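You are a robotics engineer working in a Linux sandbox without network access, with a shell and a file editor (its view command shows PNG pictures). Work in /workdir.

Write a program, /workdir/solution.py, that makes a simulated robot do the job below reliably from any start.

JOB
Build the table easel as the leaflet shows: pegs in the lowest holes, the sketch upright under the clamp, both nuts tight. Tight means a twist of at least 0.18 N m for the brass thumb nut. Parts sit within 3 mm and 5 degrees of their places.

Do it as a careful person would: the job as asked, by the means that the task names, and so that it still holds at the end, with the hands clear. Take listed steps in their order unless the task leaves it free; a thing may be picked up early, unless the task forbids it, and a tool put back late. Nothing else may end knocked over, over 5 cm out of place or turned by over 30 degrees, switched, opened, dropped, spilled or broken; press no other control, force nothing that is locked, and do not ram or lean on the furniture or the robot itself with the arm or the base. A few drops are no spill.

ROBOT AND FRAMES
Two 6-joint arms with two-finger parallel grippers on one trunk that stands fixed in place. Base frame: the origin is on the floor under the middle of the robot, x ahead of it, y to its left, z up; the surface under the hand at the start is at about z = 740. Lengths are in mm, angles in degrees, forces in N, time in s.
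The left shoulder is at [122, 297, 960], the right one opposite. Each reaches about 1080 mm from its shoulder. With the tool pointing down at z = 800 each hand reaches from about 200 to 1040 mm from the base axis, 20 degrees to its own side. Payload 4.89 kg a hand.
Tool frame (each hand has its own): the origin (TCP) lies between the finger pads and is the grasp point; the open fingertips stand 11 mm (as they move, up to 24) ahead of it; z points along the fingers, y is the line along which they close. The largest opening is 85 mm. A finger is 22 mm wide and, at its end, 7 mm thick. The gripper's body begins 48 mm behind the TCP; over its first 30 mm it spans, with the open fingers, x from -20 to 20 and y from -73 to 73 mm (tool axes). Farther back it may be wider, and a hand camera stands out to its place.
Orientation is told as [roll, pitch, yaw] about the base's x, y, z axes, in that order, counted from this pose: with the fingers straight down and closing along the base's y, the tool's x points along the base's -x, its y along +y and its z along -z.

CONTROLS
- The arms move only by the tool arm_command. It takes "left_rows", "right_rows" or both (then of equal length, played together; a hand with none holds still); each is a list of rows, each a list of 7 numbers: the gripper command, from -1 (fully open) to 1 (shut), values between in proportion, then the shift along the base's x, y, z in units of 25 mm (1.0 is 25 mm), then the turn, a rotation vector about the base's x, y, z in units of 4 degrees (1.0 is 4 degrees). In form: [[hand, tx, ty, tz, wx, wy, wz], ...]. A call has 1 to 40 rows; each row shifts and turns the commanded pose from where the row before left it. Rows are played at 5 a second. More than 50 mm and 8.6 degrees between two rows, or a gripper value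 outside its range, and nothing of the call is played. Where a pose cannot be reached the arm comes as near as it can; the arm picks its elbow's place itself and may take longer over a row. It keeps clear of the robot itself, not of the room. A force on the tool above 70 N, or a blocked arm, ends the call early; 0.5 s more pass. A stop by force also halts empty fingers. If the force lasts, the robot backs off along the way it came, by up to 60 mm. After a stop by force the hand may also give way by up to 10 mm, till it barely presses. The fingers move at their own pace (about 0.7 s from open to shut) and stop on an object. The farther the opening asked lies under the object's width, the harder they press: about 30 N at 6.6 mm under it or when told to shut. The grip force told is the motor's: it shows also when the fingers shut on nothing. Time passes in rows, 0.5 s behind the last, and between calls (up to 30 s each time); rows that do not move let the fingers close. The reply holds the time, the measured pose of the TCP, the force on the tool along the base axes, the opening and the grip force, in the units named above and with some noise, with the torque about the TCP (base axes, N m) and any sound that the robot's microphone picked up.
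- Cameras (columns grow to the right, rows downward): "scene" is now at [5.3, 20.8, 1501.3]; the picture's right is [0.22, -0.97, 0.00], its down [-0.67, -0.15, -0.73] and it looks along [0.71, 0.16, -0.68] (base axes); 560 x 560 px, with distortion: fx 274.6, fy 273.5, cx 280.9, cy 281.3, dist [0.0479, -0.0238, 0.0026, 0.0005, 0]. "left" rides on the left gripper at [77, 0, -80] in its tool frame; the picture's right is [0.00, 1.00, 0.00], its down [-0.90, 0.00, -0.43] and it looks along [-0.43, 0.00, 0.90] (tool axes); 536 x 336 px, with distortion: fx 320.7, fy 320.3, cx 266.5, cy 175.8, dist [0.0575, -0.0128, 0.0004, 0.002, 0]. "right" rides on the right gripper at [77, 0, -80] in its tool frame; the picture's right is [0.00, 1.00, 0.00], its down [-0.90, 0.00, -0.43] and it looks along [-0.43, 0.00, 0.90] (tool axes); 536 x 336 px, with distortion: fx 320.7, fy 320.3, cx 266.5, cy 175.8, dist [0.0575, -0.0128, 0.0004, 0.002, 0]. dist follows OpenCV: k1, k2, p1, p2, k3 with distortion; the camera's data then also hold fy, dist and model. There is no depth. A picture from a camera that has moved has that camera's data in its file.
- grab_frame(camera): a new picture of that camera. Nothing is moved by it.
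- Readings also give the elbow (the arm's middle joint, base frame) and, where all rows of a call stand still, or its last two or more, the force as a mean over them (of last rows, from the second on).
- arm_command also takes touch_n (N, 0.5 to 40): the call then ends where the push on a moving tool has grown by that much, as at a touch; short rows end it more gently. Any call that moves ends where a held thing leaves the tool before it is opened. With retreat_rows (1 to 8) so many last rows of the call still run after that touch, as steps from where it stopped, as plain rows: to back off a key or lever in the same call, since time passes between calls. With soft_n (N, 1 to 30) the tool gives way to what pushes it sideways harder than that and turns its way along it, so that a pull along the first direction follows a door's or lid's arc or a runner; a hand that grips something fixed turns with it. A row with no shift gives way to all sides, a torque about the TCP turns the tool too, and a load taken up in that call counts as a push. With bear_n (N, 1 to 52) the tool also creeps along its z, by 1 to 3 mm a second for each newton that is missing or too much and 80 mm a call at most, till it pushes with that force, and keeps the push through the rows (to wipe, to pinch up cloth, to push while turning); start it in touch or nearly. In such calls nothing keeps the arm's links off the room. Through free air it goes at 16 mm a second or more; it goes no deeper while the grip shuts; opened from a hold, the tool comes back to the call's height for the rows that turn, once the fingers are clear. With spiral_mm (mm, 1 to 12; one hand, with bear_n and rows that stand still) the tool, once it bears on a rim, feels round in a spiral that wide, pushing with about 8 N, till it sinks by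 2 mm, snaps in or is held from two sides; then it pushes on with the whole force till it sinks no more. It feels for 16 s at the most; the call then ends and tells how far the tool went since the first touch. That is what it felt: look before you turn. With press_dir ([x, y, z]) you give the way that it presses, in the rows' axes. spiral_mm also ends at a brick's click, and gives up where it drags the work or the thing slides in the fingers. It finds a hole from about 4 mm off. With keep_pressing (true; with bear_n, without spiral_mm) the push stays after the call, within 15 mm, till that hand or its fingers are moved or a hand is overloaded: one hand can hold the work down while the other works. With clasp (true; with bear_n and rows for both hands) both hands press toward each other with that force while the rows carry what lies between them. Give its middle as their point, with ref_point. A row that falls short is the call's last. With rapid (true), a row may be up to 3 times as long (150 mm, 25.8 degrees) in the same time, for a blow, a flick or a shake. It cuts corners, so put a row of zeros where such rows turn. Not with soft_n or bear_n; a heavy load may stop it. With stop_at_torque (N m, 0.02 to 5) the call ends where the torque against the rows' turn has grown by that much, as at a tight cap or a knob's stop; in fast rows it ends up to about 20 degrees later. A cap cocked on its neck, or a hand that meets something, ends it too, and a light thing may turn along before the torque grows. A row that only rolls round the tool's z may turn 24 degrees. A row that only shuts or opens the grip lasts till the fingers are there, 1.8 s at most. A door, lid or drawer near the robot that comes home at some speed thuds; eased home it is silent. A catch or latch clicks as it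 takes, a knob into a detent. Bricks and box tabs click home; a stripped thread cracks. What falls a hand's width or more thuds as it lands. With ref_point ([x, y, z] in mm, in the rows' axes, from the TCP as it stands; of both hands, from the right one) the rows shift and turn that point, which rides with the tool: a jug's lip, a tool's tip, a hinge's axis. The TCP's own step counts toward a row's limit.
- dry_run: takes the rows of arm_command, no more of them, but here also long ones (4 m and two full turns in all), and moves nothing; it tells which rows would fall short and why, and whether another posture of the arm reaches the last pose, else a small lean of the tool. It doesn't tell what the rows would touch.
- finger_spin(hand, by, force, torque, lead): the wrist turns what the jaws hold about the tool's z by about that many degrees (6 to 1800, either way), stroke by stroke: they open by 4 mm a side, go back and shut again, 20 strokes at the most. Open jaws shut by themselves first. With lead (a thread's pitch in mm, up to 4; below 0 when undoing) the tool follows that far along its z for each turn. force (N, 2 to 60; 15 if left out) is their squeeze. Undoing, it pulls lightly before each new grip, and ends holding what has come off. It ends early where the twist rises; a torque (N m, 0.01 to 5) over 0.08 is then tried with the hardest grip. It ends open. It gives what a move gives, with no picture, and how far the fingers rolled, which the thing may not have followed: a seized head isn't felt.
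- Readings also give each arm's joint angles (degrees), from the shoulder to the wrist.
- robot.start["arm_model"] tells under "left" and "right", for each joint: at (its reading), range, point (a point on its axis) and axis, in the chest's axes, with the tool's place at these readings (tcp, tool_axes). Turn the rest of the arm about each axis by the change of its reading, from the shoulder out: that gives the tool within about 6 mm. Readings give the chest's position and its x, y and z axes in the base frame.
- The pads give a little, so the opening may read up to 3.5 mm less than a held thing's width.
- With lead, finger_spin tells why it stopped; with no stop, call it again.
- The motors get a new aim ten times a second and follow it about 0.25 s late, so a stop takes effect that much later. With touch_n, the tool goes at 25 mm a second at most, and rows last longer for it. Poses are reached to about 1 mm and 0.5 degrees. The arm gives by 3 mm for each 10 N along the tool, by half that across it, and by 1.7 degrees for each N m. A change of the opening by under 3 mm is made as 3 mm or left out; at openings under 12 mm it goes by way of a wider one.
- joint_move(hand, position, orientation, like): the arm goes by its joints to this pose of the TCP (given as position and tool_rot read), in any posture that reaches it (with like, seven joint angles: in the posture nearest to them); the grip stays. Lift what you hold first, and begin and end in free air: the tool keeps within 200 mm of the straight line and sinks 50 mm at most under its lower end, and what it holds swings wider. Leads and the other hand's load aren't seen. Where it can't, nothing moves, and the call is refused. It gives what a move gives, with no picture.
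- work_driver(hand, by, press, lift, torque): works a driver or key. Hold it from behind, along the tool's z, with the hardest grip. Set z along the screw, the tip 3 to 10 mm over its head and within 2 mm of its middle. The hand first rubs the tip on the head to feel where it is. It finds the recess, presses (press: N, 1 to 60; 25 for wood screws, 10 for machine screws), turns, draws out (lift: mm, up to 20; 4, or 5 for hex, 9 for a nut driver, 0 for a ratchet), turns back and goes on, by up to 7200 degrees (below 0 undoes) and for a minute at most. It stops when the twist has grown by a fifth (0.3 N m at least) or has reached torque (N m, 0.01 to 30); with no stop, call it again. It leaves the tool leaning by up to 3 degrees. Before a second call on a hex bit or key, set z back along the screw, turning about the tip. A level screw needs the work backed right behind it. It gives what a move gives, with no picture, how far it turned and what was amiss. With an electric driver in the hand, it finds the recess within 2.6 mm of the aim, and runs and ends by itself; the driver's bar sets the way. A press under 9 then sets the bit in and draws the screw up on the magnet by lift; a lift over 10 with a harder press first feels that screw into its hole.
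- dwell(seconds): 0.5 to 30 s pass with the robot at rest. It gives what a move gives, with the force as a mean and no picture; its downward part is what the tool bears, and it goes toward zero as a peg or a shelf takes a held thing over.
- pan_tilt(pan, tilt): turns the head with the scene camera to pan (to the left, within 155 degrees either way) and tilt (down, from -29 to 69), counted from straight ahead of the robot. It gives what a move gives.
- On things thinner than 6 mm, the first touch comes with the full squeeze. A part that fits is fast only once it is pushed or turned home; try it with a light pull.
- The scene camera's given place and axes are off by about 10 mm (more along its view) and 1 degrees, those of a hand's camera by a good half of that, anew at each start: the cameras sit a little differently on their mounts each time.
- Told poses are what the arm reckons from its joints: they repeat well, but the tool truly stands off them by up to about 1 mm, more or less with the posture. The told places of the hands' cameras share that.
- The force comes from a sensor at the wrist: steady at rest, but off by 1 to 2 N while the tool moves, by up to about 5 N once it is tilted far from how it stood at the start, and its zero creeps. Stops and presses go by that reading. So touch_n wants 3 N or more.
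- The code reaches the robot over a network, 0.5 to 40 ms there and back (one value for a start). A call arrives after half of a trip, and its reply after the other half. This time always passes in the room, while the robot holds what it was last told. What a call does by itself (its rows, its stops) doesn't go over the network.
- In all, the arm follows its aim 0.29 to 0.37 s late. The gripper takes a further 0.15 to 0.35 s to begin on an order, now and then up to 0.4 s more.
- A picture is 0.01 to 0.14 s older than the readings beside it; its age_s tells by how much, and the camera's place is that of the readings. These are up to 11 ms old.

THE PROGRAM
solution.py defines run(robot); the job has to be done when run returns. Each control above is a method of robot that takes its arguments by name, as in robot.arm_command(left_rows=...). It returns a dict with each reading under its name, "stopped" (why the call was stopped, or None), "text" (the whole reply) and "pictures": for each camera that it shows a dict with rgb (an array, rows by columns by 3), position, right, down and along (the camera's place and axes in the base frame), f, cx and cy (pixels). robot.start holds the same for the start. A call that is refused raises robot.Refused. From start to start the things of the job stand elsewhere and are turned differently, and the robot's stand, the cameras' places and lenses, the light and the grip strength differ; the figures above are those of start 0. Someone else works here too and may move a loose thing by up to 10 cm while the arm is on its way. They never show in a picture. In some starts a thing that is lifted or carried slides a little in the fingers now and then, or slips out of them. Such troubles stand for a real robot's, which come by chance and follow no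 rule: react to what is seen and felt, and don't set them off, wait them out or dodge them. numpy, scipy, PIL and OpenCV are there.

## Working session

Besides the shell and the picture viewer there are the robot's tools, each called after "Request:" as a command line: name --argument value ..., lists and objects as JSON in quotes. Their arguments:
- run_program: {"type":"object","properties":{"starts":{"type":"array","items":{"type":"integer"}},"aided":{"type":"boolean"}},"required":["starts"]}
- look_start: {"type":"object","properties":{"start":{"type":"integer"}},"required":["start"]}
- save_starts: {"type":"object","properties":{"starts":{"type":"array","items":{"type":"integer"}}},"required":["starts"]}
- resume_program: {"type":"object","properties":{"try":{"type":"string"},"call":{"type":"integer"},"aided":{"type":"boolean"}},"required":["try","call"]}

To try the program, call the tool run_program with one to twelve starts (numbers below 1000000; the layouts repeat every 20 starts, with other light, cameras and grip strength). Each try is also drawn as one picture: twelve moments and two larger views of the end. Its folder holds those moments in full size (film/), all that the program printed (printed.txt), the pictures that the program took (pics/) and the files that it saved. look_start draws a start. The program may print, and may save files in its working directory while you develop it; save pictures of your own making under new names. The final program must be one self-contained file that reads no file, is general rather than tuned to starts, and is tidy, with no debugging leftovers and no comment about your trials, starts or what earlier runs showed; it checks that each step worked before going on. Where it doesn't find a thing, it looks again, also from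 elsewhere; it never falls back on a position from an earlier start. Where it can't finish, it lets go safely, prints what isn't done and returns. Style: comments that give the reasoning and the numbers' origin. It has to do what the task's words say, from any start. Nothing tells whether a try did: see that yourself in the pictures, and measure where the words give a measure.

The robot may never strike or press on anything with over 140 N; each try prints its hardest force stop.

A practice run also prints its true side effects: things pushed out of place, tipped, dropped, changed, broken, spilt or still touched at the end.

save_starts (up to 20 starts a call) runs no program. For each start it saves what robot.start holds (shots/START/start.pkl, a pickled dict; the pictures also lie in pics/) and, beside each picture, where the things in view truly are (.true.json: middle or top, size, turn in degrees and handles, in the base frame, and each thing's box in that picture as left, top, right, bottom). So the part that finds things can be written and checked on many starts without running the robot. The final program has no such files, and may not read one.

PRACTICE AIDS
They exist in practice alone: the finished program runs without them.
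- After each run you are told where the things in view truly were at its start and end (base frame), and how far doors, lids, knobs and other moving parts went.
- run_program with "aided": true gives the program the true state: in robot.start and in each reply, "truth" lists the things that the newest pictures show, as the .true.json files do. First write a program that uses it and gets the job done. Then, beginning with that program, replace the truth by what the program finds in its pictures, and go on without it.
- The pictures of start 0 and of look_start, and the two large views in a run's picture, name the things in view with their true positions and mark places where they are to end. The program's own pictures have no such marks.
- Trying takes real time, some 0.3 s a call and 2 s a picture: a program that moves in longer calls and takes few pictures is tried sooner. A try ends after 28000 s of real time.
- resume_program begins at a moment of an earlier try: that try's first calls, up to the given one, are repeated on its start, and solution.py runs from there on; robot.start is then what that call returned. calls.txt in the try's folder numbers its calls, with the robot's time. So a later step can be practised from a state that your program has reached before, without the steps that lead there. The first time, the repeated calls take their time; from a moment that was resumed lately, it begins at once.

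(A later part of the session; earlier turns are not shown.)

Request:
run_program --starts '[205,75,96,122]' --aided true

```text
start 205: the program ran to its end; ended at 1080 s after 452 calls; force stops 0; side effects: none; picture: runs/054_start205/film.png
truly, at the start (base frame, mm): easel base middle [932.0, 49.0, 770.0], turned -175.0 degrees; canvas ledge middle [689.0, 314.0, 749.0], turned -86.0 degrees; sketched canvas middle [866.0, -171.0, 811.0], turned -80.0 degrees; canvas clamp middle [839.0, 271.0, 749.0], turned -84.0 degrees; top rail middle [858.0, 476.0, 746.0], turned -99.0 degrees; steel water cup middle [735.0, 87.0, 765.0], turned 91.0 degrees; easel upright middle [583.0, 435.0, 748.0], turned -1.0 degrees; ledge peg middle [561.0, -305.0, 764.0], turned 68.0 degrees; brass washer middle [588.0, -53.0, 769.0], turned -105.0 degrees; easel upright middle [627.0, 383.0, 748.0], turned 1.0 degrees; ledge peg middle [698.0, -190.0, 764.0], turned -15.0 degrees; brass washer middle [574.0, -106.0, 769.0], turned -105.0 degrees; brass thumb nut middle [551.0, -177.0, 767.0], turned -105.0 degrees; brass thumb nut middle [605.0, -192.0, 767.0], turned -105.0 degrees; small parts block middle [593.0, -126.0, 754.0], turned -105.0 degrees; easel leaflet middle [1020.0, 425.0, 873.0], turned -97.0 degrees
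truly, at the end (base frame, mm): easel base middle [585.0, 129.0, 770.0], turned -80.0 degrees; canvas ledge middle [615.0, 134.0, 846.0], turned -80.0 degrees; sketched canvas middle [620.0, 134.0, 912.0], turned -80.0 degrees; canvas clamp middle [640.0, 139.0, 976.0], turned -80.0 degrees; top rail middle [654.0, 142.0, 998.0], turned 100.0 degrees; steel water cup middle [551.0, 39.0, 774.0], turned 11.0 degrees; easel upright middle [621.0, 197.0, 888.0], turned -80.0 degrees; brass washer middle [644.0, 201.0, 1005.0], turned -14.0 degrees; easel upright middle [642.0, 79.0, 888.0], turned -80.0 degrees; brass washer middle [666.0, 83.0, 1005.0], turned -142.0 degrees; brass thumb nut middle [645.0, 201.0, 1014.0], turned -88.0 degrees; brass thumb nut middle [666.0, 83.0, 1014.0], turned -89.0 degrees
The easel is built.

start 75: the program ran to its end; ended at 1120 s after 510 calls; force stops 0; side effects: none; picture: runs/054_start75/film.png
truly, at the start (base frame, mm): easel base middle [676.0, 118.0, 770.0], turned -71.0 degrees; canvas ledge middle [693.0, 437.0, 749.0], turned -87.0 degrees; sketched canvas middle [792.0, -144.0, 811.0], turned -85.0 degrees; canvas clamp middle [815.0, 360.0, 749.0], turned 85.0 degrees; top rail middle [940.0, 123.0, 746.0], turned -45.0 degrees; steel water cup middle [518.0, -251.0, 765.0], turned 14.0 degrees; easel upright middle [522.0, 402.0, 748.0], turned 1.0 degrees; ledge peg middle [989.0, -20.0, 764.0], turned -85.0 degrees; brass washer middle [641.0, -70.0, 769.0], turned -94.0 degrees; easel upright middle [613.0, 445.0, 748.0], turned 10.0 degrees; ledge peg middle [603.0, -283.0, 764.0], turned 20.0 degrees; brass washer middle [637.0, -124.0, 769.0], turned -94.0 degrees; brass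 thumb nut middle [628.0, -199.0, 767.0], turned -94.0 degrees; brass thumb nut middle [684.0, -203.0, 767.0], turned -94.0 degrees; small parts block middle [660.0, -141.0, 754.0], turned -94.0 degrees; canvas holder middle [792.0, -144.0, 755.0], turned -85.0 degrees
truly, at the end (base frame, mm): easel base middle [595.0, 131.0, 770.0], turned -80.0 degrees; canvas ledge middle [624.0, 135.0, 845.0], turned -80.0 degrees; sketched canvas middle [630.0, 136.0, 912.0], turned -80.0 degrees; canvas clamp middle [650.0, 140.0, 976.0], turned -80.0 degrees; top rail middle [664.0, 142.0, 998.0], turned 100.0 degrees; steel water cup middle [560.0, 42.0, 774.0], turned -10.0 degrees; easel upright middle [651.0, 80.0, 888.0], turned -81.0 degrees; easel upright middle [631.0, 198.0, 888.0], turned -81.0 degrees; brass thumb nut middle [655.0, 202.0, 1014.0], turned -91.0 degrees; brass thumb nut middle [675.0, 84.0, 1014.0], turned -89.0 degrees
While fitting the clamp: the fingers met something on the way down to the clamp.
The easel is built.

start 96: the program ran to its end; ended at 1026 s after 473 calls; force stops 0; side effects: none; picture: runs/054_start96/film.png
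truly, at the start (base frame, mm): easel base middle [609.0, 91.0, 770.0], turned -171.0 degrees; canvas ledge middle [645.0, 326.0, 749.0], turned -94.0 degrees; sketched canvas middle [872.0, -110.0, 811.0], turned -106.0 degrees; canvas clamp middle [735.0, 363.0, 749.0], turned -86.0 degrees; top rail middle [795.0, 320.0, 746.0], turned -90.0 degrees; steel water cup middle [671.0, -60.0, 765.0], turned -176.0 degrees; easel upright middle [515.0, 378.0, 748.0], turned -3.0 degrees; ledge peg middle [477.0, -33.0, 764.0], turned -153.0 degrees; brass washer middle [571.0, -164.0, 769.0], turned -86.0 degrees; easel upright middle [568.0, 365.0, 748.0], turned -3.0 degrees; ledge peg middle [611.0, -65.0, 764.0], turned -133.0 degrees; brass washer middle [575.0, -219.0, 769.0], turned -86.0 degrees; brass thumb nut middle [576.0, -294.0, 767.0], turned -86.0 degrees; brass thumb nut middle [631.0, -290.0, 767.0], turned -86.0 degrees; small parts block middle [599.0, -232.0, 754.0], turned -86.0 degrees; easel leaflet middle [964.0, 261.0, 873.0], turned -101.0 degrees
truly, at the end (base frame, mm): easel base middle [564.0, 81.0, 770.0], turned -70.0 degrees; canvas ledge middle [592.0, 91.0, 846.0], turned -70.0 degrees; sketched canvas middle [597.0, 94.0, 912.0], turned -70.0 degrees; canvas clamp middle [617.0, 100.0, 976.0], turned -70.0 degrees; top rail middle [630.0, 104.0, 998.0], turned 110.0 degrees; steel water cup middle [546.0, -13.0, 774.0], turned 115.0 degrees; easel upright middle [629.0, 41.0, 888.0], turned -70.0 degrees; ledge peg middle [562.0, 144.0, 831.0], turned 115.0 degrees; brass washer middle [651.0, 48.0, 1005.0], turned -144.0 degrees; easel upright middle [588.0, 153.0, 888.0], turned -70.0 degrees; ledge peg middle [603.0,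 31.0, 831.0], turned 81.0 degrees; brass thumb nut middle [612.0, 161.0, 1014.0], turned -81.0 degrees; brass thumb nut middle [652.0, 49.0, 1014.0], turned -107.0 degrees
While setting the base: the base is not where it was.
The easel is built.

start 122: the program ran to its end; ended at 1091 s after 482 calls; force stops 0; side effects: none; picture: runs/054_start122/film.png
truly, at the start (base frame, mm): easel base middle [864.0, -30.0, 770.0], turned -2.0 degrees; canvas ledge middle [743.0, 293.0, 749.0], turned -91.0 degrees; sketched canvas middle [898.0, -240.0, 811.0], turned -118.0 degrees; canvas clamp middle [908.0, 265.0, 749.0], turned -95.0 degrees; top rail middle [805.0, 100.0, 746.0], turned 169.0 degrees; steel water cup middle [670.0, 77.0, 765.0], turned 1.0 degrees; easel upright middle [594.0, 305.0, 748.0], turned 0.0 degrees; ledge peg middle [685.0, -204.0, 764.0], turned -137.0 degrees; brass washer middle [677.0, -277.0, 769.0], turned -87.0 degrees; easel upright middle [665.0, 319.0, 748.0], turned 6.0 degrees; ledge peg middle [690.0, -41.0, 764.0], turned -59.0 degrees; brass washer middle [679.0, -332.0, 769.0], turned -87.0 degrees; brass thumb nut middle [679.0, -407.0, 767.0], turned -87.0 degrees; brass thumb nut middle [735.0, -405.0, 767.0], turned -87.0 degrees; small parts block middle [704.0, -346.0, 754.0], turned -87.0 degrees; canvas holder middle [898.0, -240.0, 755.0], turned -118.0 degrees
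truly, at the end (base frame, mm): easel base middle [616.0, -50.0, 770.0], turned -90.0 degrees; canvas ledge middle [646.0, -50.0, 845.0], turned -90.0 degrees; sketched canvas middle [651.0, -50.0, 912.0], turned -90.0 degrees; canvas clamp middle [671.0, -50.0, 976.0], turned -90.0 degrees; top rail middle [685.0, -50.0, 998.0], turned -90.0 degrees; steel water cup middle [566.0, -132.0, 774.0], turned -30.0 degrees; easel upright middle [663.0, -109.0, 888.0], turned -90.0 degrees; ledge peg middle [635.0, -110.0, 831.0], turned 96.0 degrees; brass thumb nut middle [687.0, 10.0, 1014.0], turned 143.0 degrees; brass thumb nut middle [687.0, -109.0, 1014.0], turned -93.0 degrees
The easel is built.
```

```bash
cd /workdir/runs && for s in 205 75 96 122; do python3 - $s <<'EOF'
import sys
s=sys.argv[1]
c=[l.split() for l in open(f'/workdir/runs/054_start{s}/calls.txt')]
t=[float(x[1]) for x in c]
print(s,'spins',[(c[i][0],round(t[i]-t[i-1])) for i in range(1,len(c)) if c[i][3]=='finger_spin'])
EOF
done
```

```text
205 spins [('392', 65), ('393', 64), ('394', 61), ('395', 21), ('424', 65), ('425', 64), ('426', 37)]
75 spins [('451', 64), ('452', 62), ('453', 36), ('483', 65), ('484', 63), ('485', 26)]
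96 spins [('413', 64), ('414', 62), ('415', 35), ('446', 62), ('447', 63), ('448', 37)]
122 spins [('417', 66), ('418', 64), ('419', 39), ('455', 64), ('456', 63), ('457', 47)]
```

```bash
cd /workdir && cmp solution.py dev/final_054.py && cp dev/probe_hold.py solution.py
```

```text
(no output)
```

Request:
resume_program --try "054_start205" --call 395 --aided true

```text
start 205: the program ran to its end; ended at 879 s after 49 calls; force stops 0; side effects: ez nut0 is still touched; picture: runs/055_start205/film.png
truly, at the start (base frame, mm): easel base middle [932.0, 49.0, 770.0], turned -175.0 degrees; canvas ledge middle [689.0, 314.0, 749.0], turned -86.0 degrees; sketched canvas middle [866.0, -171.0, 811.0], turned -80.0 degrees; canvas clamp middle [839.0, 271.0, 749.0], turned -84.0 degrees; top rail middle [858.0, 476.0, 746.0], turned -99.0 degrees; steel water cup middle [735.0, 87.0, 765.0], turned 91.0 degrees; easel upright middle [583.0, 435.0, 748.0], turned -1.0 degrees; ledge peg middle [561.0, -305.0, 764.0], turned 68.0 degrees; brass washer middle [588.0, -53.0, 769.0], turned -105.0 degrees; easel upright middle [627.0, 383.0, 748.0], turned 1.0 degrees; ledge peg middle [698.0, -190.0, 764.0], turned -15.0 degrees; brass washer middle [574.0, -106.0, 769.0], turned -105.0 degrees; brass thumb nut middle [551.0, -177.0, 767.0], turned -105.0 degrees; brass thumb nut middle [605.0, -192.0, 767.0], turned -105.0 degrees; small parts block middle [593.0, -126.0, 754.0], turned -105.0 degrees; easel leaflet middle [1020.0, 425.0, 873.0], turned -97.0 degrees
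truly, at the end (base frame, mm): easel base middle [585.0, 129.0, 770.0], turned -80.0 degrees; canvas ledge middle [614.0, 135.0, 846.0], turned -80.0 degrees; sketched canvas middle [619.0, 134.0, 912.0], turned -80.0 degrees; canvas clamp middle [638.0, 140.0, 976.0], turned -80.0 degrees; top rail middle [651.0, 143.0, 999.0], turned 99.0 degrees; easel upright middle [620.0, 197.0, 888.0], turned -81.0 degrees; ledge peg middle [614.0, 74.0, 831.0], turned -131.0 degrees; brass washer middle [642.0, 202.0, 1006.0], turned -15.0 degrees; easel upright middle [641.0, 79.0, 888.0], turned -80.0 degrees; ledge peg middle [593.0, 192.0, 831.0], turned 134.0 degrees; brass thumb nut middle [643.0, 202.0, 1014.0], turned -92.0 degrees; brass thumb nut middle [605.0, -192.0, 767.0], turned -105.0 degrees; small parts block middle [593.0, -126.0, 754.0], turned -105.0 degrees
nut before -89.0
width 26.5 grip 21.0 zero -0.003394719180085875 nut -89.0
tighten (-0.9 -0.15 w26.5) (-2.3 -0.17 w26.5) (-3.9 -0.17 w26.9 nut -90.0) (-5.4 -0.15 w26.9) (-7.0 -0.14 w26.9) (-8.4 -0.13 w26.9 nut -90.0) (-9.7 -0.12 w26.9) (-11.5 -0.12 w26.9) (-13.0 -0.10 w26.9 nut -90.0) (-14.7 -0.08 w26.9) (-16.1 -0.08 w26.9) (-17.6 -0.05 w26.9 nut -90.0) (-18.9 -0.02 w26.5) (-20.6 0.00 w26.5) (-22.0 -0.05 w26.5 nut -90.0) (-23.5 -0.07 w26.1) (-24.7 -0.13 w26.1) (-26.3 -0.17 w26.1 nut -91.0) (-27.7 -0.21 w26.1) (-29.2 -0.24 w26.1) (-30.8 -0.23 w26.5 nut -91.0) (-32.2 -0.21 w26.5) (-33.8 -0.21 w26.5) (-35.1 -0.18 w26.9 nut -92.0) (-36.6 -0.18 w26.9) (-38.1 -0.16 w26.9) (-39.6 -0.14 w26.9 nut -92.0) (-41.1 -0.13 w26.9) (-42.7 -0.13 w26.9) (-44.4 -0.10 w26.9 nut -92.0) nut after -92.0
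```

Request:
resume_program --try "054_start75" --call 485 --aided true

```text
start 75: the program ran to its end; ended at 1128 s after 49 calls; force stops 0; side effects: ez nut1 is still touched; picture: runs/056_start75/film.png
truly, at the start (base frame, mm): easel base middle [676.0, 118.0, 770.0], turned -71.0 degrees; canvas ledge middle [693.0, 437.0, 749.0], turned -87.0 degrees; sketched canvas middle [792.0, -144.0, 811.0], turned -85.0 degrees; canvas clamp middle [815.0, 360.0, 749.0], turned 85.0 degrees; top rail middle [940.0, 123.0, 746.0], turned -45.0 degrees; steel water cup middle [518.0, -251.0, 765.0], turned 14.0 degrees; easel upright middle [522.0, 402.0, 748.0], turned 1.0 degrees; ledge peg middle [989.0, -20.0, 764.0], turned -85.0 degrees; brass washer middle [641.0, -70.0, 769.0], turned -94.0 degrees; easel upright middle [613.0, 445.0, 748.0], turned 10.0 degrees; ledge peg middle [603.0, -283.0, 764.0], turned 20.0 degrees; brass washer middle [637.0, -124.0, 769.0], turned -94.0 degrees; brass thumb nut middle [628.0, -199.0, 767.0], turned -94.0 degrees; brass thumb nut middle [684.0, -203.0, 767.0], turned -94.0 degrees; small parts block middle [660.0, -141.0, 754.0], turned -94.0 degrees; canvas holder middle [792.0, -144.0, 755.0], turned -85.0 degrees
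truly, at the end (base frame, mm): easel base middle [595.0, 131.0, 770.0], turned -80.0 degrees; canvas ledge middle [624.0, 135.0, 845.0], turned -80.0 degrees; sketched canvas middle [629.0, 136.0, 912.0], turned -80.0 degrees; canvas clamp middle [648.0, 140.0, 976.0], turned -80.0 degrees; top rail middle [662.0, 142.0, 999.0], turned 100.0 degrees; steel water cup middle [518.0, -251.0, 765.0], turned 14.0 degrees; easel upright middle [651.0, 79.0, 888.0], turned -81.0 degrees; brass washer middle [653.0, 201.0, 1005.0], turned -12.0 degrees; easel upright middle [630.0, 198.0, 888.0], turned -81.0 degrees; brass washer middle [673.0, 83.0, 1006.0], turned -150.0 degrees; brass thumb nut middle [654.0, 202.0, 1014.0], turned -91.0 degrees; brass thumb nut middle [674.0, 83.0, 1014.0], turned -92.0 degrees; small parts block middle [660.0, -141.0, 754.0], turned -94.0 degrees; canvas holder middle [792.0, -144.0, 755.0], turned -85.0 degrees
nut before -89.0
width 26.4 grip 20.0 zero -0.011386756883167409 nut -89.0
tighten (-1.0 -0.24 w26.4) (-2.5 -0.20 w26.8) (-3.7 -0.19 w26.8 nut -89.0) (-5.2 -0.18 w26.8) (-7.1 -0.17 w26.8) (-8.6 -0.17 w26.8 nut -90.0) (-10.2 -0.16 w26.8) (-11.5 -0.14 w26.8) (-13.0 -0.13 w26.8 nut -90.0) (-14.8 -0.11 w26.8) (-16.0 -0.11 w26.8) (-17.6 -0.10 w26.8 nut -90.0) (-19.2 -0.10 w26.8) (-20.5 -0.05 w26.4) (-22.0 -0.03 w26.4 nut -90.0) (-23.7 -0.12 w26.4) (-24.6 -0.15 w26.0) (-26.3 -0.19 w26.0 nut -90.0) (-28.0 -0.19 w26.0) (-29.5 -0.26 w26.4) (-30.7 -0.29 w26.4 nut -91.0) (-32.3 -0.25 w26.4) (-33.9 -0.21 w26.4) (-35.6 -0.22 w26.8 nut -92.0) (-37.1 -0.18 w26.8) (-38.4 -0.16 w26.8) (-39.9 -0.17 w26.8 nut -92.0) (-41.5 -0.17 w26.8) (-43.1 -0.15 w26.8) (-44.2 -0.13 w26.8 nut -92.0) nut after -92.0
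```

```bash
cd /workdir && cp dev/final_054.py solution.py && wc -l solution.py
```

```text
2295 solution.py
```

```bash
cd /workdir && cmp solution.py dev/final_054.py && cmp solution.py runs/054_start205/solution.py && echo "solution.py is the final build" && python3 -c "import ast;ast.parse(open('solution.py').read())" && grep -nciE 'DEV\b|truth|pickle|open\(' solution.py; ls runs | tail -3
```

```text
solution.py is the final build
0
054_start96
055_start205
056_start75
```

Request:
run_program --starts '[212,213,214,215,216,217,218,219,220,221,222,223]'

```text
start 212: the program ran to its end; ended at 1101 s after 492 calls; force stops 0; side effects: none; picture: runs/057_start212/film.png
truly, at the start (base frame, mm): easel base middle [748.0, 18.0, 770.0], turned 7.0 degrees; canvas ledge middle [592.0, 332.0, 749.0], turned -90.0 degrees; sketched canvas middle [746.0, -218.0, 811.0], turned -104.0 degrees; canvas clamp middle [673.0, 224.0, 749.0], turned -90.0 degrees; top rail middle [743.0, 278.0, 746.0], turned -96.0 degrees; steel water cup middle [557.0, 82.0, 765.0], turned -164.0 degrees; easel upright middle [450.0, 277.0, 748.0], turned -16.0 degrees; ledge peg middle [500.0, -10.0, 764.0], turned 25.0 degrees; brass washer middle [559.0, -226.0, 769.0], turned -98.0 degrees; easel upright middle [526.0, 324.0, 748.0], turned 0.0 degrees; ledge peg middle [431.0, -156.0, 764.0], turned 61.0 degrees; brass washer middle [551.0, -281.0, 769.0], turned -98.0 degrees; brass thumb nut middle [537.0, -354.0, 767.0], turned -98.0 degrees; brass thumb nut middle [593.0, -362.0, 767.0], turned -98.0 degrees; small parts block middle [573.0, -299.0, 754.0], turned -98.0 degrees; canvas holder middle [746.0, -218.0, 755.0], turned -104.0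 degrees
truly, at the end (base frame, mm): easel base middle [604.0, 0.0, 770.0], turned -90.0 degrees; canvas ledge middle [634.0, 0.0, 846.0], turned -90.0 degrees; sketched canvas middle [639.0, -1.0, 912.0], turned -90.0 degrees; canvas clamp middle [660.0, 0.0, 976.0], turned -90.0 degrees; top rail middle [674.0, 0.0, 998.0], turned 90.0 degrees; steel water cup middle [555.0, -83.0, 774.0], turned 168.0 degrees; easel upright middle [651.0, -59.0, 888.0], turned -90.0 degrees; easel upright middle [650.0, 60.0, 888.0], turned -89.0 degrees; ledge peg middle [623.0, -60.0, 831.0], turned 97.0 degrees; brass thumb nut middle [675.0, 60.0, 1014.0], turned 111.0 degrees; brass thumb nut middle [676.0, -59.0, 1014.0], turned -97.0 degrees
The easel is built.

start 213: the program ran to its end; ended at 1141 s after 507 calls; force stops 0; side effects: none; picture: runs/057_start213/film.png
truly, at the start (base frame, mm): easel base middle [719.0, 50.0, 770.0], turned -93.0 degrees; canvas ledge middle [753.0, 339.0, 749.0], turned -86.0 degrees; sketched canvas middle [884.0, -173.0, 811.0], turned -107.0 degrees; canvas clamp middle [826.0, 320.0, 749.0], turned -90.0 degrees; top rail middle [906.0, 344.0, 746.0], turned -77.0 degrees; steel water cup middle [584.0, -39.0, 765.0], turned -134.0 degrees; easel upright middle [599.0, 361.0, 748.0], turned 8.0 degrees; ledge peg middle [916.0, -47.0, 764.0], turned -69.0 degrees; brass washer middle [670.0, -146.0, 769.0], turned -96.0 degrees; easel upright middle [678.0, 324.0, 748.0], turned 3.0 degrees; ledge peg middle [693.0, -359.0, 764.0], turned 126.0 degrees; brass washer middle [664.0, -200.0, 769.0], turned -96.0 degrees; brass thumb nut middle [651.0, -274.0, 767.0], turned -96.0 degrees;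 brass thumb nut middle [707.0, -280.0, 767.0], turned -96.0 degrees; small parts block middle [686.0, -218.0, 754.0], turned -96.0 degrees; canvas holder middle [884.0, -173.0, 755.0], turned -107.0 degrees
truly, at the end (base frame, mm): easel base middle [615.0, 29.0, 770.0], turned -90.0 degrees; canvas ledge middle [644.0, 29.0, 846.0], turned -90.0 degrees; sketched canvas middle [649.0, 30.0, 912.0], turned -90.0 degrees; canvas clamp middle [669.0, 29.0, 976.0], turned -90.0 degrees; top rail middle [684.0, 29.0, 998.0], turned 90.0 degrees; steel water cup middle [565.0, -53.0, 774.0], turned -163.0 degrees; easel upright middle [661.0, -31.0, 888.0], turned -90.0 degrees; ledge peg middle [634.0, 89.0, 831.0], turned 134.0 degrees; brass washer middle [684.0, 89.0, 1005.0], turned -164.0 degrees; easel upright middle [661.0, 89.0, 888.0], turned -90.0 degrees; ledge peg middle [634.0, -31.0, 831.0], turned -83.0 degrees; brass washer middle [685.0, -31.0, 1005.0], turned 20.0 degrees; brass thumb nut middle [685.0, 89.0, 1014.0], turned -108.0 degrees; brass thumb nut middle [686.0, -31.0, 1014.0], turned 75.0 degrees
While fitting the upright: the upright is not where it was.
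The easel is built.

start 214: the program ran to its end; ended at 1010 s after 440 calls; force stops 0; side effects: none; picture: runs/057_start214/film.png
truly, at the start (base frame, mm): easel base middle [650.0, 87.0, 770.0], turned -92.0 degrees; canvas ledge middle [590.0, 346.0, 749.0], turned -88.0 degrees; sketched canvas middle [666.0, -290.0, 811.0], turned -109.0 degrees; canvas clamp middle [675.0, 341.0, 749.0], turned -100.0 degrees; top rail middle [761.0, 340.0, 746.0], turned -96.0 degrees; steel water cup middle [472.0, 29.0, 765.0], turned -60.0 degrees; easel upright middle [452.0, 242.0, 748.0], turned 11.0 degrees; ledge peg middle [813.0, -24.0, 764.0], turned -92.0 degrees; brass washer middle [500.0, -222.0, 769.0], turned -93.0 degrees; easel upright middle [526.0, 317.0, 748.0], turned -3.0 degrees; ledge peg middle [866.0, -50.0, 764.0], turned 180.0 degrees; brass washer middle [497.0, -277.0, 769.0], turned -93.0 degrees; brass thumb nut middle [489.0, -351.0, 767.0], turned -93.0 degrees; brass thumb nut middle [545.0, -354.0, 767.0], turned -93.0 degrees; small parts block middle [520.0, -293.0, 754.0], turned -93.0 degrees; canvas holder middle [666.0, -290.0, 755.0], turned -109.0 degrees
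truly, at the end (base frame, mm): easel base middle [596.0, -50.0, 770.0], turned -90.0 degrees; canvas ledge middle [625.0, -51.0, 846.0], turned -90.0 degrees; sketched canvas middle [630.0, -52.0, 912.0], turned -90.0 degrees; canvas clamp middle [650.0, -50.0, 976.0], turned -90.0 degrees; top rail middle [664.0, -51.0, 998.0], turned 90.0 degrees; steel water cup middle [545.0, -133.0, 774.0], turned -151.0 degrees; easel upright middle [642.0, -110.0, 888.0], turned -90.0 degrees; brass washer middle [666.0, 9.0, 1005.0], turned 6.0 degrees; easel upright middle [642.0, 9.0, 888.0], turned -91.0 degrees; ledge peg middle [615.0, -110.0, 831.0], turned -91.0 degrees; brass washer middle [665.0, -111.0, 1005.0], turned 25.0 degrees; brass thumb nut middle [667.0, 9.0, 1014.0], turned 136.0 degrees; brass thumb nut middle [666.0, -110.0, 1014.0], turned -103.0 degrees; small parts block middle [520.0, -293.0, 754.0], turned -93.0 degrees
The easel is built.

start 215: the program ran to its end; ended at 1010 s after 452 calls; force stops 0; side effects: none; picture: runs/057_start215/film.png
truly, at the start (base frame, mm): easel base middle [676.0, 118.0, 770.0], turned -71.0 degrees; canvas ledge middle [693.0, 437.0, 749.0], turned -87.0 degrees; sketched canvas middle [792.0, -144.0, 811.0], turned -85.0 degrees; canvas clamp middle [815.0, 360.0, 749.0], turned 85.0 degrees; top rail middle [940.0, 123.0, 746.0], turned -45.0 degrees; steel water cup middle [518.0, -251.0, 765.0], turned 14.0 degrees; easel upright middle [522.0, 402.0, 748.0], turned 1.0 degrees; ledge peg middle [989.0, -20.0, 764.0], turned -85.0 degrees; brass washer middle [641.0, -70.0, 769.0], turned -94.0 degrees; easel upright middle [613.0, 445.0, 748.0], turned 10.0 degrees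; ledge peg middle [603.0, -283.0, 764.0], turned 20.0 degrees; brass washer middle [637.0, -124.0, 769.0], turned -94.0 degrees; brass thumb nut middle [628.0, -199.0, 767.0], turned -94.0 degrees; brass thumb nut middle [684.0, -203.0, 767.0], turned -94.0 degrees; small parts block middle [660.0, -141.0, 754.0], turned -94.0 degrees; canvas holder middle [792.0, -144.0, 755.0], turned -85.0 degrees
truly, at the end (base frame, mm): easel base middle [595.0, 129.0, 770.0], turned -80.0 degrees; canvas ledge middle [624.0, 135.0, 845.0], turned -80.0 degrees; sketched canvas middle [630.0, 136.0, 912.0], turned -80.0 degrees; canvas clamp middle [650.0, 139.0, 976.0], turned -80.0 degrees; top rail middle [664.0, 141.0, 998.0], turned 100.0 degrees; steel water cup middle [560.0, 40.0, 774.0], turned -10.0 degrees; easel upright middle [631.0, 196.0, 888.0], turned -80.0 degrees; easel upright middle [652.0, 79.0, 888.0], turned -80.0 degrees; brass washer middle [675.0, 83.0, 1005.0], turned -151.0 degrees; brass thumb nut middle [655.0, 201.0, 1014.0], turned -88.0 degrees; brass thumb nut middle [676.0, 83.0, 1014.0], turned -88.0 degrees
The easel is built.

start 216: the program ran to its end; ended at 1074 s after 481 calls; force stops 0; side effects: none; picture: runs/057_start216/film.png
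truly, at the start (base frame, mm): easel base middle [609.0, 91.0, 770.0], turned -171.0 degrees; canvas ledge middle [645.0, 326.0, 749.0], turned -94.0 degrees; sketched canvas middle [872.0, -110.0, 811.0], turned -106.0 degrees; canvas clamp middle [735.0, 363.0, 749.0], turned -86.0 degrees; top rail middle [795.0, 320.0, 746.0], turned -90.0 degrees; steel water cup middle [671.0, -60.0, 765.0], turned -176.0 degrees; easel upright middle [515.0, 378.0, 748.0], turned -3.0 degrees; ledge peg middle [477.0, -33.0, 764.0], turned -153.0 degrees; brass washer middle [571.0, -164.0, 769.0], turned -86.0 degrees; easel upright middle [568.0, 365.0, 748.0], turned -3.0 degrees; ledge peg middle [611.0, -65.0, 764.0], turned -133.0 degrees; brass washer middle [575.0, -219.0, 769.0], turned -86.0 degrees; brass thumb nut middle [576.0, -294.0, 767.0], turned -86.0 degrees; brass thumb nut middle [631.0, -290.0, 767.0], turned -86.0 degrees; small parts block middle [599.0, -232.0, 754.0], turned -86.0 degrees; canvas holder middle [872.0, -110.0, 755.0], turned -106.0 degrees
truly, at the end (base frame, mm): easel base middle [565.0, 81.0, 770.0], turned -70.0 degrees; canvas ledge middle [593.0, 91.0, 846.0], turned -70.0 degrees; sketched canvas middle [596.0, 92.0, 912.0], turned -70.0 degrees; canvas clamp middle [617.0, 100.0, 976.0], turned -70.0 degrees; top rail middle [631.0, 105.0, 998.0], turned 110.0 degrees; steel water cup middle [545.0, -13.0, 774.0], turned 115.0 degrees; easel upright middle [629.0, 41.0, 888.0], turned -71.0 degrees; brass washer middle [652.0, 49.0, 1005.0], turned 37.0 degrees; easel upright middle [589.0, 153.0, 888.0], turned -71.0 degrees; brass washer middle [611.0, 161.0, 1005.0], turned 35.0 degrees; brass thumb nut middle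 [613.0, 161.0, 1014.0], turned -49.0 degrees; brass thumb nut middle [653.0, 49.0, 1014.0], turned 100.0 degrees
While fitting the upright: the fingers met something on the way down to the upright.
The easel is built.

start 217: the program ran to its end; ended at 1138 s after 544 calls; force stops 0; side effects: none; picture: runs/057_start217/film.png
truly, at the start (base frame, mm): easel base middle [638.0, -43.0, 770.0], turned -13.0 degrees; canvas ledge middle [856.0, -106.0, 749.0], turned -73.0 degrees; sketched canvas middle [797.0, -374.0, 811.0], turned -72.0 degrees; canvas clamp middle [720.0, 214.0, 749.0], turned -72.0 degrees; top rail middle [846.0, 101.0, 746.0], turned -82.0 degrees; steel water cup middle [549.0, -270.0, 765.0], turned -154.0 degrees; easel upright middle [531.0, 250.0, 748.0], turned 9.0 degrees; ledge peg middle [538.0, -425.0, 764.0], turned 73.0 degrees; brass washer middle [626.0, -280.0, 769.0], turned -90.0 degrees; easel upright middle [601.0, 223.0, 748.0], turned 4.0 degrees; ledge peg middle [591.0, -178.0, 764.0], turned -110.0 degrees; brass washer middle [626.0, -335.0, 769.0], turned -90.0 degrees; brass thumb nut middle [622.0, -410.0, 767.0], turned -90.0 degrees; brass thumb nut middle [678.0, -410.0, 767.0], turned -90.0 degrees; small parts block middle [650.0, -350.0, 754.0], turned -90.0 degrees
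truly, at the end (base frame, mm): easel base middle [595.0, -20.0, 770.0], turned -90.0 degrees; canvas ledge middle [624.0, -20.0, 846.0], turned -90.0 degrees; sketched canvas middle [629.0, -21.0, 912.0], turned -90.0 degrees; canvas clamp middle [649.0, -20.0, 976.0], turned -90.0 degrees; top rail middle [663.0, -20.0, 999.0], turned -90.0 degrees; steel water cup middle [545.0, -102.0, 774.0], turned 176.0 degrees; easel upright middle [641.0, -80.0, 888.0], turned -91.0 degrees; ledge peg middle [614.0, -80.0, 831.0], turned -126.0 degrees; easel upright middle [641.0, 40.0, 888.0], turned -92.0 degrees; brass thumb nut middle [665.0, -79.0, 1014.0], turned 163.0 degrees; brass thumb nut middle [664.0, 40.0, 1014.0], turned -19.0 degrees
While fitting the nut: the nut has slipped out of the fingers.
The easel is built.

start 218: the program ran to its end; ended at 1011 s after 450 calls; force stops 0; side effects: none; picture: runs/057_start218/film.png
truly, at the start (base frame, mm): easel base middle [787.0, 67.0, 770.0], turned 5.0 degrees; canvas ledge middle [696.0, 429.0, 749.0], turned -97.0 degrees; sketched canvas middle [826.0, -137.0, 811.0], turned -80.0 degrees; canvas clamp middle [782.0, 408.0, 749.0], turned -88.0 degrees; top rail middle [850.0, 396.0, 746.0], turned -89.0 degrees; steel water cup middle [540.0, -180.0, 765.0], turned -5.0 degrees; easel upright middle [528.0, 339.0, 748.0], turned 1.0 degrees; ledge peg middle [571.0, 32.0, 764.0], turned 144.0 degrees; brass washer middle [672.0, -128.0, 769.0], turned -101.0 degrees; easel upright middle [593.0, 429.0, 748.0], turned 0.0 degrees; ledge peg middle [662.0, 272.0, 764.0], turned 9.0 degrees; brass washer middle [661.0, -182.0, 769.0], turned -101.0 degrees; brass thumb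 nut middle [643.0, -255.0, 767.0], turned -101.0 degrees; brass thumb nut middle [698.0, -265.0, 767.0], turned -101.0 degrees; small parts block middle [682.0, -201.0, 754.0], turned -101.0 degrees; canvas holder middle [826.0, -137.0, 755.0], turned -80.0 degrees
truly, at the end (base frame, mm): easel base middle [596.0, 81.0, 770.0], turned -80.0 degrees; canvas ledge middle [626.0, 85.0, 846.0], turned -80.0 degrees; sketched canvas middle [629.0, 86.0, 913.0], turned -81.0 degrees; canvas clamp middle [651.0, 90.0, 976.0], turned -80.0 degrees; top rail middle [665.0, 92.0, 998.0], turned 99.0 degrees; steel water cup middle [561.0, -8.0, 774.0], turned -23.0 degrees; easel upright middle [633.0, 147.0, 888.0], turned -80.0 degrees; ledge peg middle [625.0, 25.0, 831.0], turned -68.0 degrees; easel upright middle [652.0, 30.0, 888.0], turned -80.0 degrees; ledge peg middle [605.0, 143.0, 831.0], turned -127.0 degrees; brass washer middle [675.0, 33.0, 1005.0], turned -148.0 degrees; brass thumb nut middle [657.0, 151.0, 1014.0], turned -64.0 degrees; brass thumb nut middle [677.0, 34.0, 1014.0], turned 65.0 degrees
The easel is built.

start 219: the program ran to its end; ended at 1012 s after 453 calls; force stops 0; side effects: none; picture: runs/057_start219/film.png
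truly, at the start (base frame, mm): easel base middle [619.0, 76.0, 770.0], turned -84.0 degrees; canvas ledge middle [652.0, 422.0, 749.0], turned -89.0 degrees; sketched canvas middle [764.0, -170.0, 811.0], turned -86.0 degrees; canvas clamp middle [730.0, 357.0, 749.0], turned -86.0 degrees; top rail middle [791.0, 379.0, 746.0], turned -89.0 degrees; steel water cup middle [474.0, -3.0, 765.0], turned -31.0 degrees; easel upright middle [508.0, 367.0, 748.0], turned 3.0 degrees; ledge peg middle [800.0, 62.0, 764.0], turned -117.0 degrees; brass washer middle [546.0, -107.0, 769.0], turned -85.0 degrees; easel upright middle [575.0, 370.0, 748.0], turned -4.0 degrees; ledge peg middle [917.0, -123.0, 764.0], turned 40.0 degrees; brass washer middle [550.0, -161.0, 769.0], turned -85.0 degrees; brass thumb nut middle [552.0, -236.0, 767.0], turned -85.0 degrees; brass thumb nut middle [608.0, -232.0, 767.0], turned -85.0 degrees; small parts block middle [575.0, -174.0, 754.0], turned -85.0 degrees; canvas holder middle [764.0, -170.0, 755.0], turned -86.0 degrees
truly, at the end (base frame, mm): easel base middle [620.0, 76.0, 770.0], turned -84.0 degrees; canvas ledge middle [649.0, 79.0, 845.0], turned -84.0 degrees; sketched canvas middle [655.0, 79.0, 912.0], turned -84.0 degrees; canvas clamp middle [675.0, 83.0, 976.0], turned -84.0 degrees; top rail middle [689.0, 84.0, 998.0], turned 96.0 degrees; steel water cup middle [579.0, -11.0, 774.0], turned -51.0 degrees; easel upright middle [673.0, 22.0, 888.0], turned -84.0 degrees; easel upright middle [660.0, 141.0, 888.0], turned -84.0 degrees; brass washer middle [696.0, 25.0, 1005.0], turned -150.0 degrees; brass thumb nut middle [698.0, 25.0, 1014.0], turned 25.0 degrees; brass thumb nut middle [684.0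, 144.0, 1014.0], turned -97.0 degrees
The easel is built.

start 220: the program ran to its end; ended at 987 s after 431 calls; force stops 0; side effects: none; picture: runs/057_start220/film.png
truly, at the start (base frame, mm): easel base middle [752.0, 100.0, 770.0], turned 88.0 degrees; canvas ledge middle [644.0, 440.0, 749.0], turned -88.0 degrees; sketched canvas middle [778.0, -161.0, 811.0], turned -98.0 degrees; canvas clamp middle [729.0, 328.0, 749.0], turned -80.0 degrees; top rail middle [807.0, 420.0, 746.0], turned -88.0 degrees; steel water cup middle [534.0, 151.0, 765.0], turned -10.0 degrees; easel upright middle [515.0, 489.0, 748.0], turned 4.0 degrees; ledge peg middle [927.0, -76.0, 764.0], turned 23.0 degrees; brass washer middle [533.0, -111.0, 769.0], turned -97.0 degrees; easel upright middle [579.0, 470.0, 748.0], turned -2.0 degrees; ledge peg middle [609.0, -35.0, 764.0], turned -93.0 degrees; brass washer middle [527.0, -166.0, 769.0], turned -97.0 degrees; brass thumb nut middle [514.0, -240.0, 767.0], turned -97.0 degrees; brass thumb nut middle [569.0, -246.0, 767.0], turned -97.0 degrees; small parts block middle [549.0, -183.0, 754.0], turned -97.0 degrees; canvas holder middle [778.0, -161.0, 755.0], turned -98.0 degrees
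truly, at the end (base frame, mm): easel base middle [655.0, 110.0, 770.0], turned -100.0 degrees; canvas ledge middle [685.0, 105.0, 846.0], turned -100.0 degrees; sketched canvas middle [690.0, 102.0, 912.0], turned -100.0 degrees; canvas clamp middle [710.0, 100.0, 976.0], turned -100.0 degrees; top rail middle [724.0, 97.0, 998.0], turned -100.0 degrees; steel water cup middle [592.0, 38.0, 774.0], turned -50.0 degrees; easel upright middle [691.0, 43.0, 888.0], turned -100.0 degrees; ledge peg middle [664.0, 48.0, 831.0], turned 128.0 degrees; easel upright middle [712.0, 160.0, 888.0], turned -100.0 degrees; brass thumb nut middle [737.0, 156.0, 1014.0], turned 63.0 degrees; brass thumb nut middle [715.0, 39.0, 1014.0], turned 38.0 degrees
The easel is built.

start 221: the program ran to its end; ended at 1069 s after 470 calls; force stops 0; side effects: none; picture: runs/057_start221/film.png
truly, at the start (base frame, mm): easel base middle [820.0, -38.0, 770.0], turned -57.0 degrees; canvas ledge middle [789.0, 325.0, 749.0], turned -91.0 degrees; sketched canvas middle [934.0, -282.0, 811.0], turned -60.0 degrees; canvas clamp middle [879.0, 247.0, 749.0], turned -99.0 degrees; top rail middle [975.0, 246.0, 746.0], turned -88.0 degrees; steel water cup middle [635.0, -282.0, 765.0], turned 2.0 degrees; easel upright middle [635.0, 279.0, 748.0], turned 1.0 degrees; ledge peg middle [653.0, -72.0, 764.0], turned 18.0 degrees; brass washer middle [737.0, -239.0, 769.0], turned -83.0 degrees; easel upright middle [686.0, 250.0, 748.0], turned 0.0 degrees; ledge peg middle [637.0, -152.0, 764.0], turned 119.0 degrees; brass washer middle [744.0, -294.0, 769.0], turned -83.0 degrees; brass thumb nut middle [750.0, -369.0, 767.0], turned -83.0 degrees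; brass thumb nut middle [806.0, -361.0, 767.0], turned -83.0 degrees; small parts block middle [770.0, -305.0, 754.0], turned -83.0 degrees
truly, at the end (base frame, mm): easel base middle [666.0, 1.0, 770.0], turned -90.0 degrees; canvas ledge middle [695.0, 0.0, 846.0], turned -90.0 degrees; sketched canvas middle [701.0, 0.0, 912.0], turned -90.0 degrees; canvas clamp middle [721.0, 0.0, 976.0], turned -90.0 degrees; top rail middle [735.0, 0.0, 998.0], turned -91.0 degrees; steel water cup middle [615.0, -82.0, 774.0], turned -28.0 degrees; easel upright middle [712.0, -59.0, 888.0], turned -90.0 degrees; ledge peg middle [684.0, -59.0, 831.0], turned 128.0 degrees; brass washer middle [737.0, 60.0, 1005.0], turned -176.0 degrees; easel upright middle [713.0, 60.0, 888.0], turned -90.0 degrees; brass thumb nut middle [738.0, 60.0, 1014.0], turned 18.0 degrees; brass thumb nut middle [737.0, -59.0, 1014.0], turned -136.0 degrees
The easel is built.

start 222: the program ran to its end; ended at 1079 s after 488 calls; force stops 0; side effects: none; picture: runs/057_start222/film.png
truly, at the start (base frame, mm): easel base middle [864.0, -30.0, 770.0], turned -2.0 degrees; canvas ledge middle [744.0, 293.0, 749.0], turned -91.0 degrees; sketched canvas middle [898.0, -240.0, 811.0], turned -118.0 degrees; canvas clamp middle [908.0, 265.0, 749.0], turned -95.0 degrees; top rail middle [805.0, 100.0, 746.0], turned 169.0 degrees; steel water cup middle [670.0, 77.0, 765.0], turned 1.0 degrees; easel upright middle [594.0, 305.0, 748.0], turned 0.0 degrees; ledge peg middle [685.0, -205.0, 764.0], turned -137.0 degrees; brass washer middle [677.0, -278.0, 769.0], turned -87.0 degrees; easel upright middle [665.0, 318.0, 748.0], turned 6.0 degrees; ledge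 peg middle [690.0, -41.0, 764.0], turned -59.0 degrees; brass washer middle [679.0, -333.0, 769.0], turned -87.0 degrees; brass thumb nut middle [679.0, -408.0, 767.0], turned -87.0 degrees; brass thumb nut middle [735.0, -405.0, 767.0], turned -87.0 degrees; small parts block middle [704.0, -346.0, 754.0], turned -87.0 degrees
truly, at the end (base frame, mm): easel base middle [616.0, -52.0, 770.0], turned -90.0 degrees; canvas ledge middle [644.0, -52.0, 846.0], turned -90.0 degrees; sketched canvas middle [649.0, -51.0, 912.0], turned -90.0 degrees; canvas clamp middle [669.0, -52.0, 976.0], turned -90.0 degrees; top rail middle [683.0, -52.0, 999.0], turned -90.0 degrees; steel water cup middle [566.0, -134.0, 774.0], turned -30.0 degrees; easel upright middle [661.0, 8.0, 888.0], turned -91.0 degrees; ledge peg middle [634.0, -111.0, 831.0], turned 79.0 degrees; easel upright middle [661.0, -111.0, 888.0], turned -91.0 degrees; brass thumb nut middle [685.0, 8.0, 1014.0], turned 19.0 degrees; brass thumb nut middle [685.0, -111.0, 1014.0], turned -99.0 degrees
The easel is built.

start 223: the program ran to its end; ended at 988 s after 444 calls; force stops 0; side effects: none; picture: runs/057_start223/film.png
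truly, at the start (base frame, mm): easel base middle [697.0, 21.0, 770.0], turned -61.0 degrees; canvas ledge middle [695.0, 394.0, 749.0], turned 89.0 degrees; sketched canvas middle [832.0, -257.0, 811.0], turned -76.0 degrees; canvas clamp middle [789.0, 333.0, 749.0], turned -89.0 degrees; top rail middle [853.0, 297.0, 746.0], turned -91.0 degrees; steel water cup middle [726.0, -384.0, 765.0], turned -4.0 degrees; easel upright middle [537.0, 342.0, 748.0], turned 12.0 degrees; ledge peg middle [878.0, -40.0, 764.0], turned -96.0 degrees; brass washer middle [568.0, -176.0, 769.0], turned -89.0 degrees; easel upright middle [610.0, 311.0, 748.0], turned 2.0 degrees; ledge peg middle [899.0, -111.0, 764.0], turned 118.0 degrees; brass washer middle [569.0, -231.0, 769.0], turned -89.0 degrees; brass thumb nut middle [567.0, -306.0, 767.0], turned -89.0 degrees; brass thumb nut middle [623.0, -305.0, 767.0], turned -89.0 degrees; small parts block middle [593.0, -246.0, 754.0], turned -89.0 degrees; canvas holder middle [832.0, -257.0, 755.0], turned -76.0 degrees
truly, at the end (base frame, mm): easel base middle [596.0, 0.0, 770.0], turned -90.0 degrees; canvas ledge middle [625.0, 0.0, 846.0], turned -90.0 degrees; sketched canvas middle [631.0, 0.0, 912.0], turned -90.0 degrees; canvas clamp middle [651.0, 0.0, 976.0], turned -90.0 degrees; top rail middle [665.0, 0.0, 998.0], turned 90.0 degrees; steel water cup middle [546.0, -82.0, 774.0], turned -33.0 degrees; easel upright middle [642.0, 60.0, 888.0], turned -90.0 degrees; easel upright middle [643.0, -60.0, 888.0], turned -90.0 degrees; ledge peg middle [615.0, -60.0, 831.0], turned -85.0 degrees; brass thumb nut middle [667.0, 60.0, 1014.0], turned -45.0 degrees; brass thumb nut middle [667.0, -59.0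, 1014.0], turned -101.0 degrees
The easel is built.
```

```bash
cd /workdir/dev && python3 - <<'EOF'
import numpy as np,glob,cv2,sys
from mont import mont
# base, ledge, canvas, clamp, rail, cup, nut, nut
D={212:((604,0,-90),(634,0),(639,-1),(660,0),(674,0),(555,-83),(675,60),(676,-59)),
213:((615,29,-90),(644,29),(649,30),(669,29),(684,29),(565,-53),(685,89),(686,-31)),
214:((596,-50,-90),(625,-51),(630,-52),(650,-50),(664,-51),(545,-133),(667,9),(666,-110)),
215:((595,129,-80),(624,135),(630,136),(650,139),(664,141),(560,40),(655,201),(676,83)),
216:((565,81,-70.3),(593,91),(596,92),(617,100),(631,105),(545,-13),(613,161),(653,49)),
217:((595,-20,-90),(624,-20),(629,-21),(649,-20),(663,-20),(545,-102),(664,40),(665,-79)),
218:((596,81,-80.3),(626,85),(629,86),(651,90),(665,92),(561,-8),(657,151),(677,34)),
219:((620,76,-84),(649,79),(655,79),(675,83),(689,84),(579,-11),(684,144),(698,25)),
220:((655,110,-100.3),(685,105),(690,102),(710,100),(724,97),(592,38),(737,156),(715,39)),
221:((666,1,-90),(695,0),(701,0),(721,0),(735,0),(615,-82),(738,60),(737,-59)),
222:((616,-52,-90),(644,-52),(649,-51),(669,-52),(683,-52),(566,-134),(685,8),(685,-111)),
223:((596,0,-90),(625,0),(631,0),(651,0),(665,0),(546,-82),(667,60),(667,-59))}
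for s,v in D.items():
    bx,by,yaw=v[0]; a=np.radians(yaw); R=np.array([[np.cos(a),np.sin(a)],[-np.sin(a),np.cos(a)]])
    print(s,*['%s(%.1f,%.1f)'%(k,*(R@(np.array(p)-[bx,by]))) for k,p in zip('ledge canvas clamp rail cup nut nut'.split(),v[1:])])
ns={}; exec(open('/workdir/solution.py').read(),ns)
for k,p in ns['STEPS']:
    if k in('ledge','canvas','clamp','rail','nut'): print(k,ns['Thing'](k,p).middle().round(1))
ims=[]
for s in D:
    im=cv2.imread(sorted(glob.glob(f'/workdir/runs/057_start{s}/film/*.png'))[-1]); h,w=im.shape[:2]
    c=cv2.resize(im[int(.27*h):int(.72*h),int(.3*w):int(.75*w)],None,fx=1.5,fy=1.5,interpolation=cv2.INTER_CUBIC); cv2.putText(c,str(s),(4,16),0,.6,(0,255,255),1); ims.append(c)
mont(ims,'/workdir/m0.png',4,1,flip=False)
for s in D:
    c=[l.split() for l in open(f'/workdir/runs/057_start{s}/calls.txt')]; t=[float(x[1]) for x in c]
    print(s,'spins',[round(t[i]-t[i-1]) for i in range(1,len(c)) if c[i][3]=='finger_spin'])
EOF
```

```text
212 ledge(0.0,30.0) canvas(1.0,35.0) clamp(0.0,56.0) rail(0.0,70.0) cup(83.0,-49.0) nut(-60.0,71.0) nut(59.0,72.0)
213 ledge(0.0,29.0) canvas(-1.0,34.0) clamp(0.0,54.0) rail(0.0,69.0) cup(82.0,-50.0) nut(-60.0,70.0) nut(60.0,71.0)
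214 ledge(1.0,29.0) canvas(2.0,34.0) clamp(0.0,54.0) rail(1.0,68.0) cup(83.0,-51.0) nut(-59.0,71.0) nut(60.0,70.0)
215 ledge(-0.9,29.6) canvas(-0.8,35.7) clamp(-0.3,55.9) rail(0.2,70.0) cup(81.6,-49.9) nut(-60.5,71.6) nut(59.4,71.8)
216 ledge(0.0,29.7) canvas(0.1,32.9) clamp(-0.4,55.4) rail(-0.3,70.2) cup(81.8,-50.5) nut(-59.1,72.2) nut(59.8,72.1)
217 ledge(0.0,29.0) canvas(1.0,34.0) clamp(0.0,54.0) rail(0.0,68.0) cup(82.0,-50.0) nut(-60.0,69.0) nut(59.0,70.0)
218 ledge(1.1,30.2) canvas(0.6,33.4) clamp(0.4,55.7) rail(0.8,69.9) cup(81.8,-49.5) nut(-58.7,71.9) nut(60.0,71.9)
219 ledge(0.0,29.2) canvas(0.7,35.1) clamp(-1.2,55.4) rail(-0.7,69.5) cup(82.2,-49.9) nut(-60.9,70.8) nut(58.9,72.2)
220 ledge(-0.4,30.4) canvas(1.6,35.9) clamp(0.0,55.9) rail(0.5,70.2) cup(82.1,-49.1) nut(-59.9,72.5) nut(59.1,71.7)
221 ledge(1.0,29.0) canvas(1.0,35.0) clamp(1.0,55.0) rail(1.0,69.0) cup(83.0,-51.0) nut(-59.0,72.0) nut(60.0,71.0)
222 ledge(0.0,28.0) canvas(-1.0,33.0) clamp(0.0,53.0) rail(0.0,67.0) cup(82.0,-50.0) nut(-60.0,69.0) nut(59.0,69.0)
223 ledge(0.0,29.0) canvas(0.0,35.0) clamp(0.0,55.0) rail(0.0,69.0) cup(82.0,-50.0) nut(-60.0,71.0) nut(59.0,71.0)
ledge [  0.   28.4 105.8]
canvas [  0.   34.1 172.8]
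clamp [  0.  54. 237.]
rail [  0.   67.3 258.6]
nut [-60.   70.6 274.3]
nut [ 60.   70.6 274.3]
212 spins [67, 65, 26, 64, 65, 37]
213 spins [66, 64, 38, 68, 65, 26]
214 spins [68, 64, 25, 64, 64, 37]
215 spins [63, 62, 36, 66, 62, 24]
216 spins [63, 64, 38, 67, 64, 26]
217 spins [68, 65, 26, 63, 64, 37]
218 spins [62, 62, 45, 66, 62, 26]
219 spins [64, 64, 36, 66, 65, 25]
220 spins [68, 64, 26, 67, 66, 26]
221 spins [66, 65, 26, 63, 66, 37]
222 spins [65, 64, 36, 63, 63, 37]
223 spins [64, 63, 36, 62, 64, 36]
```

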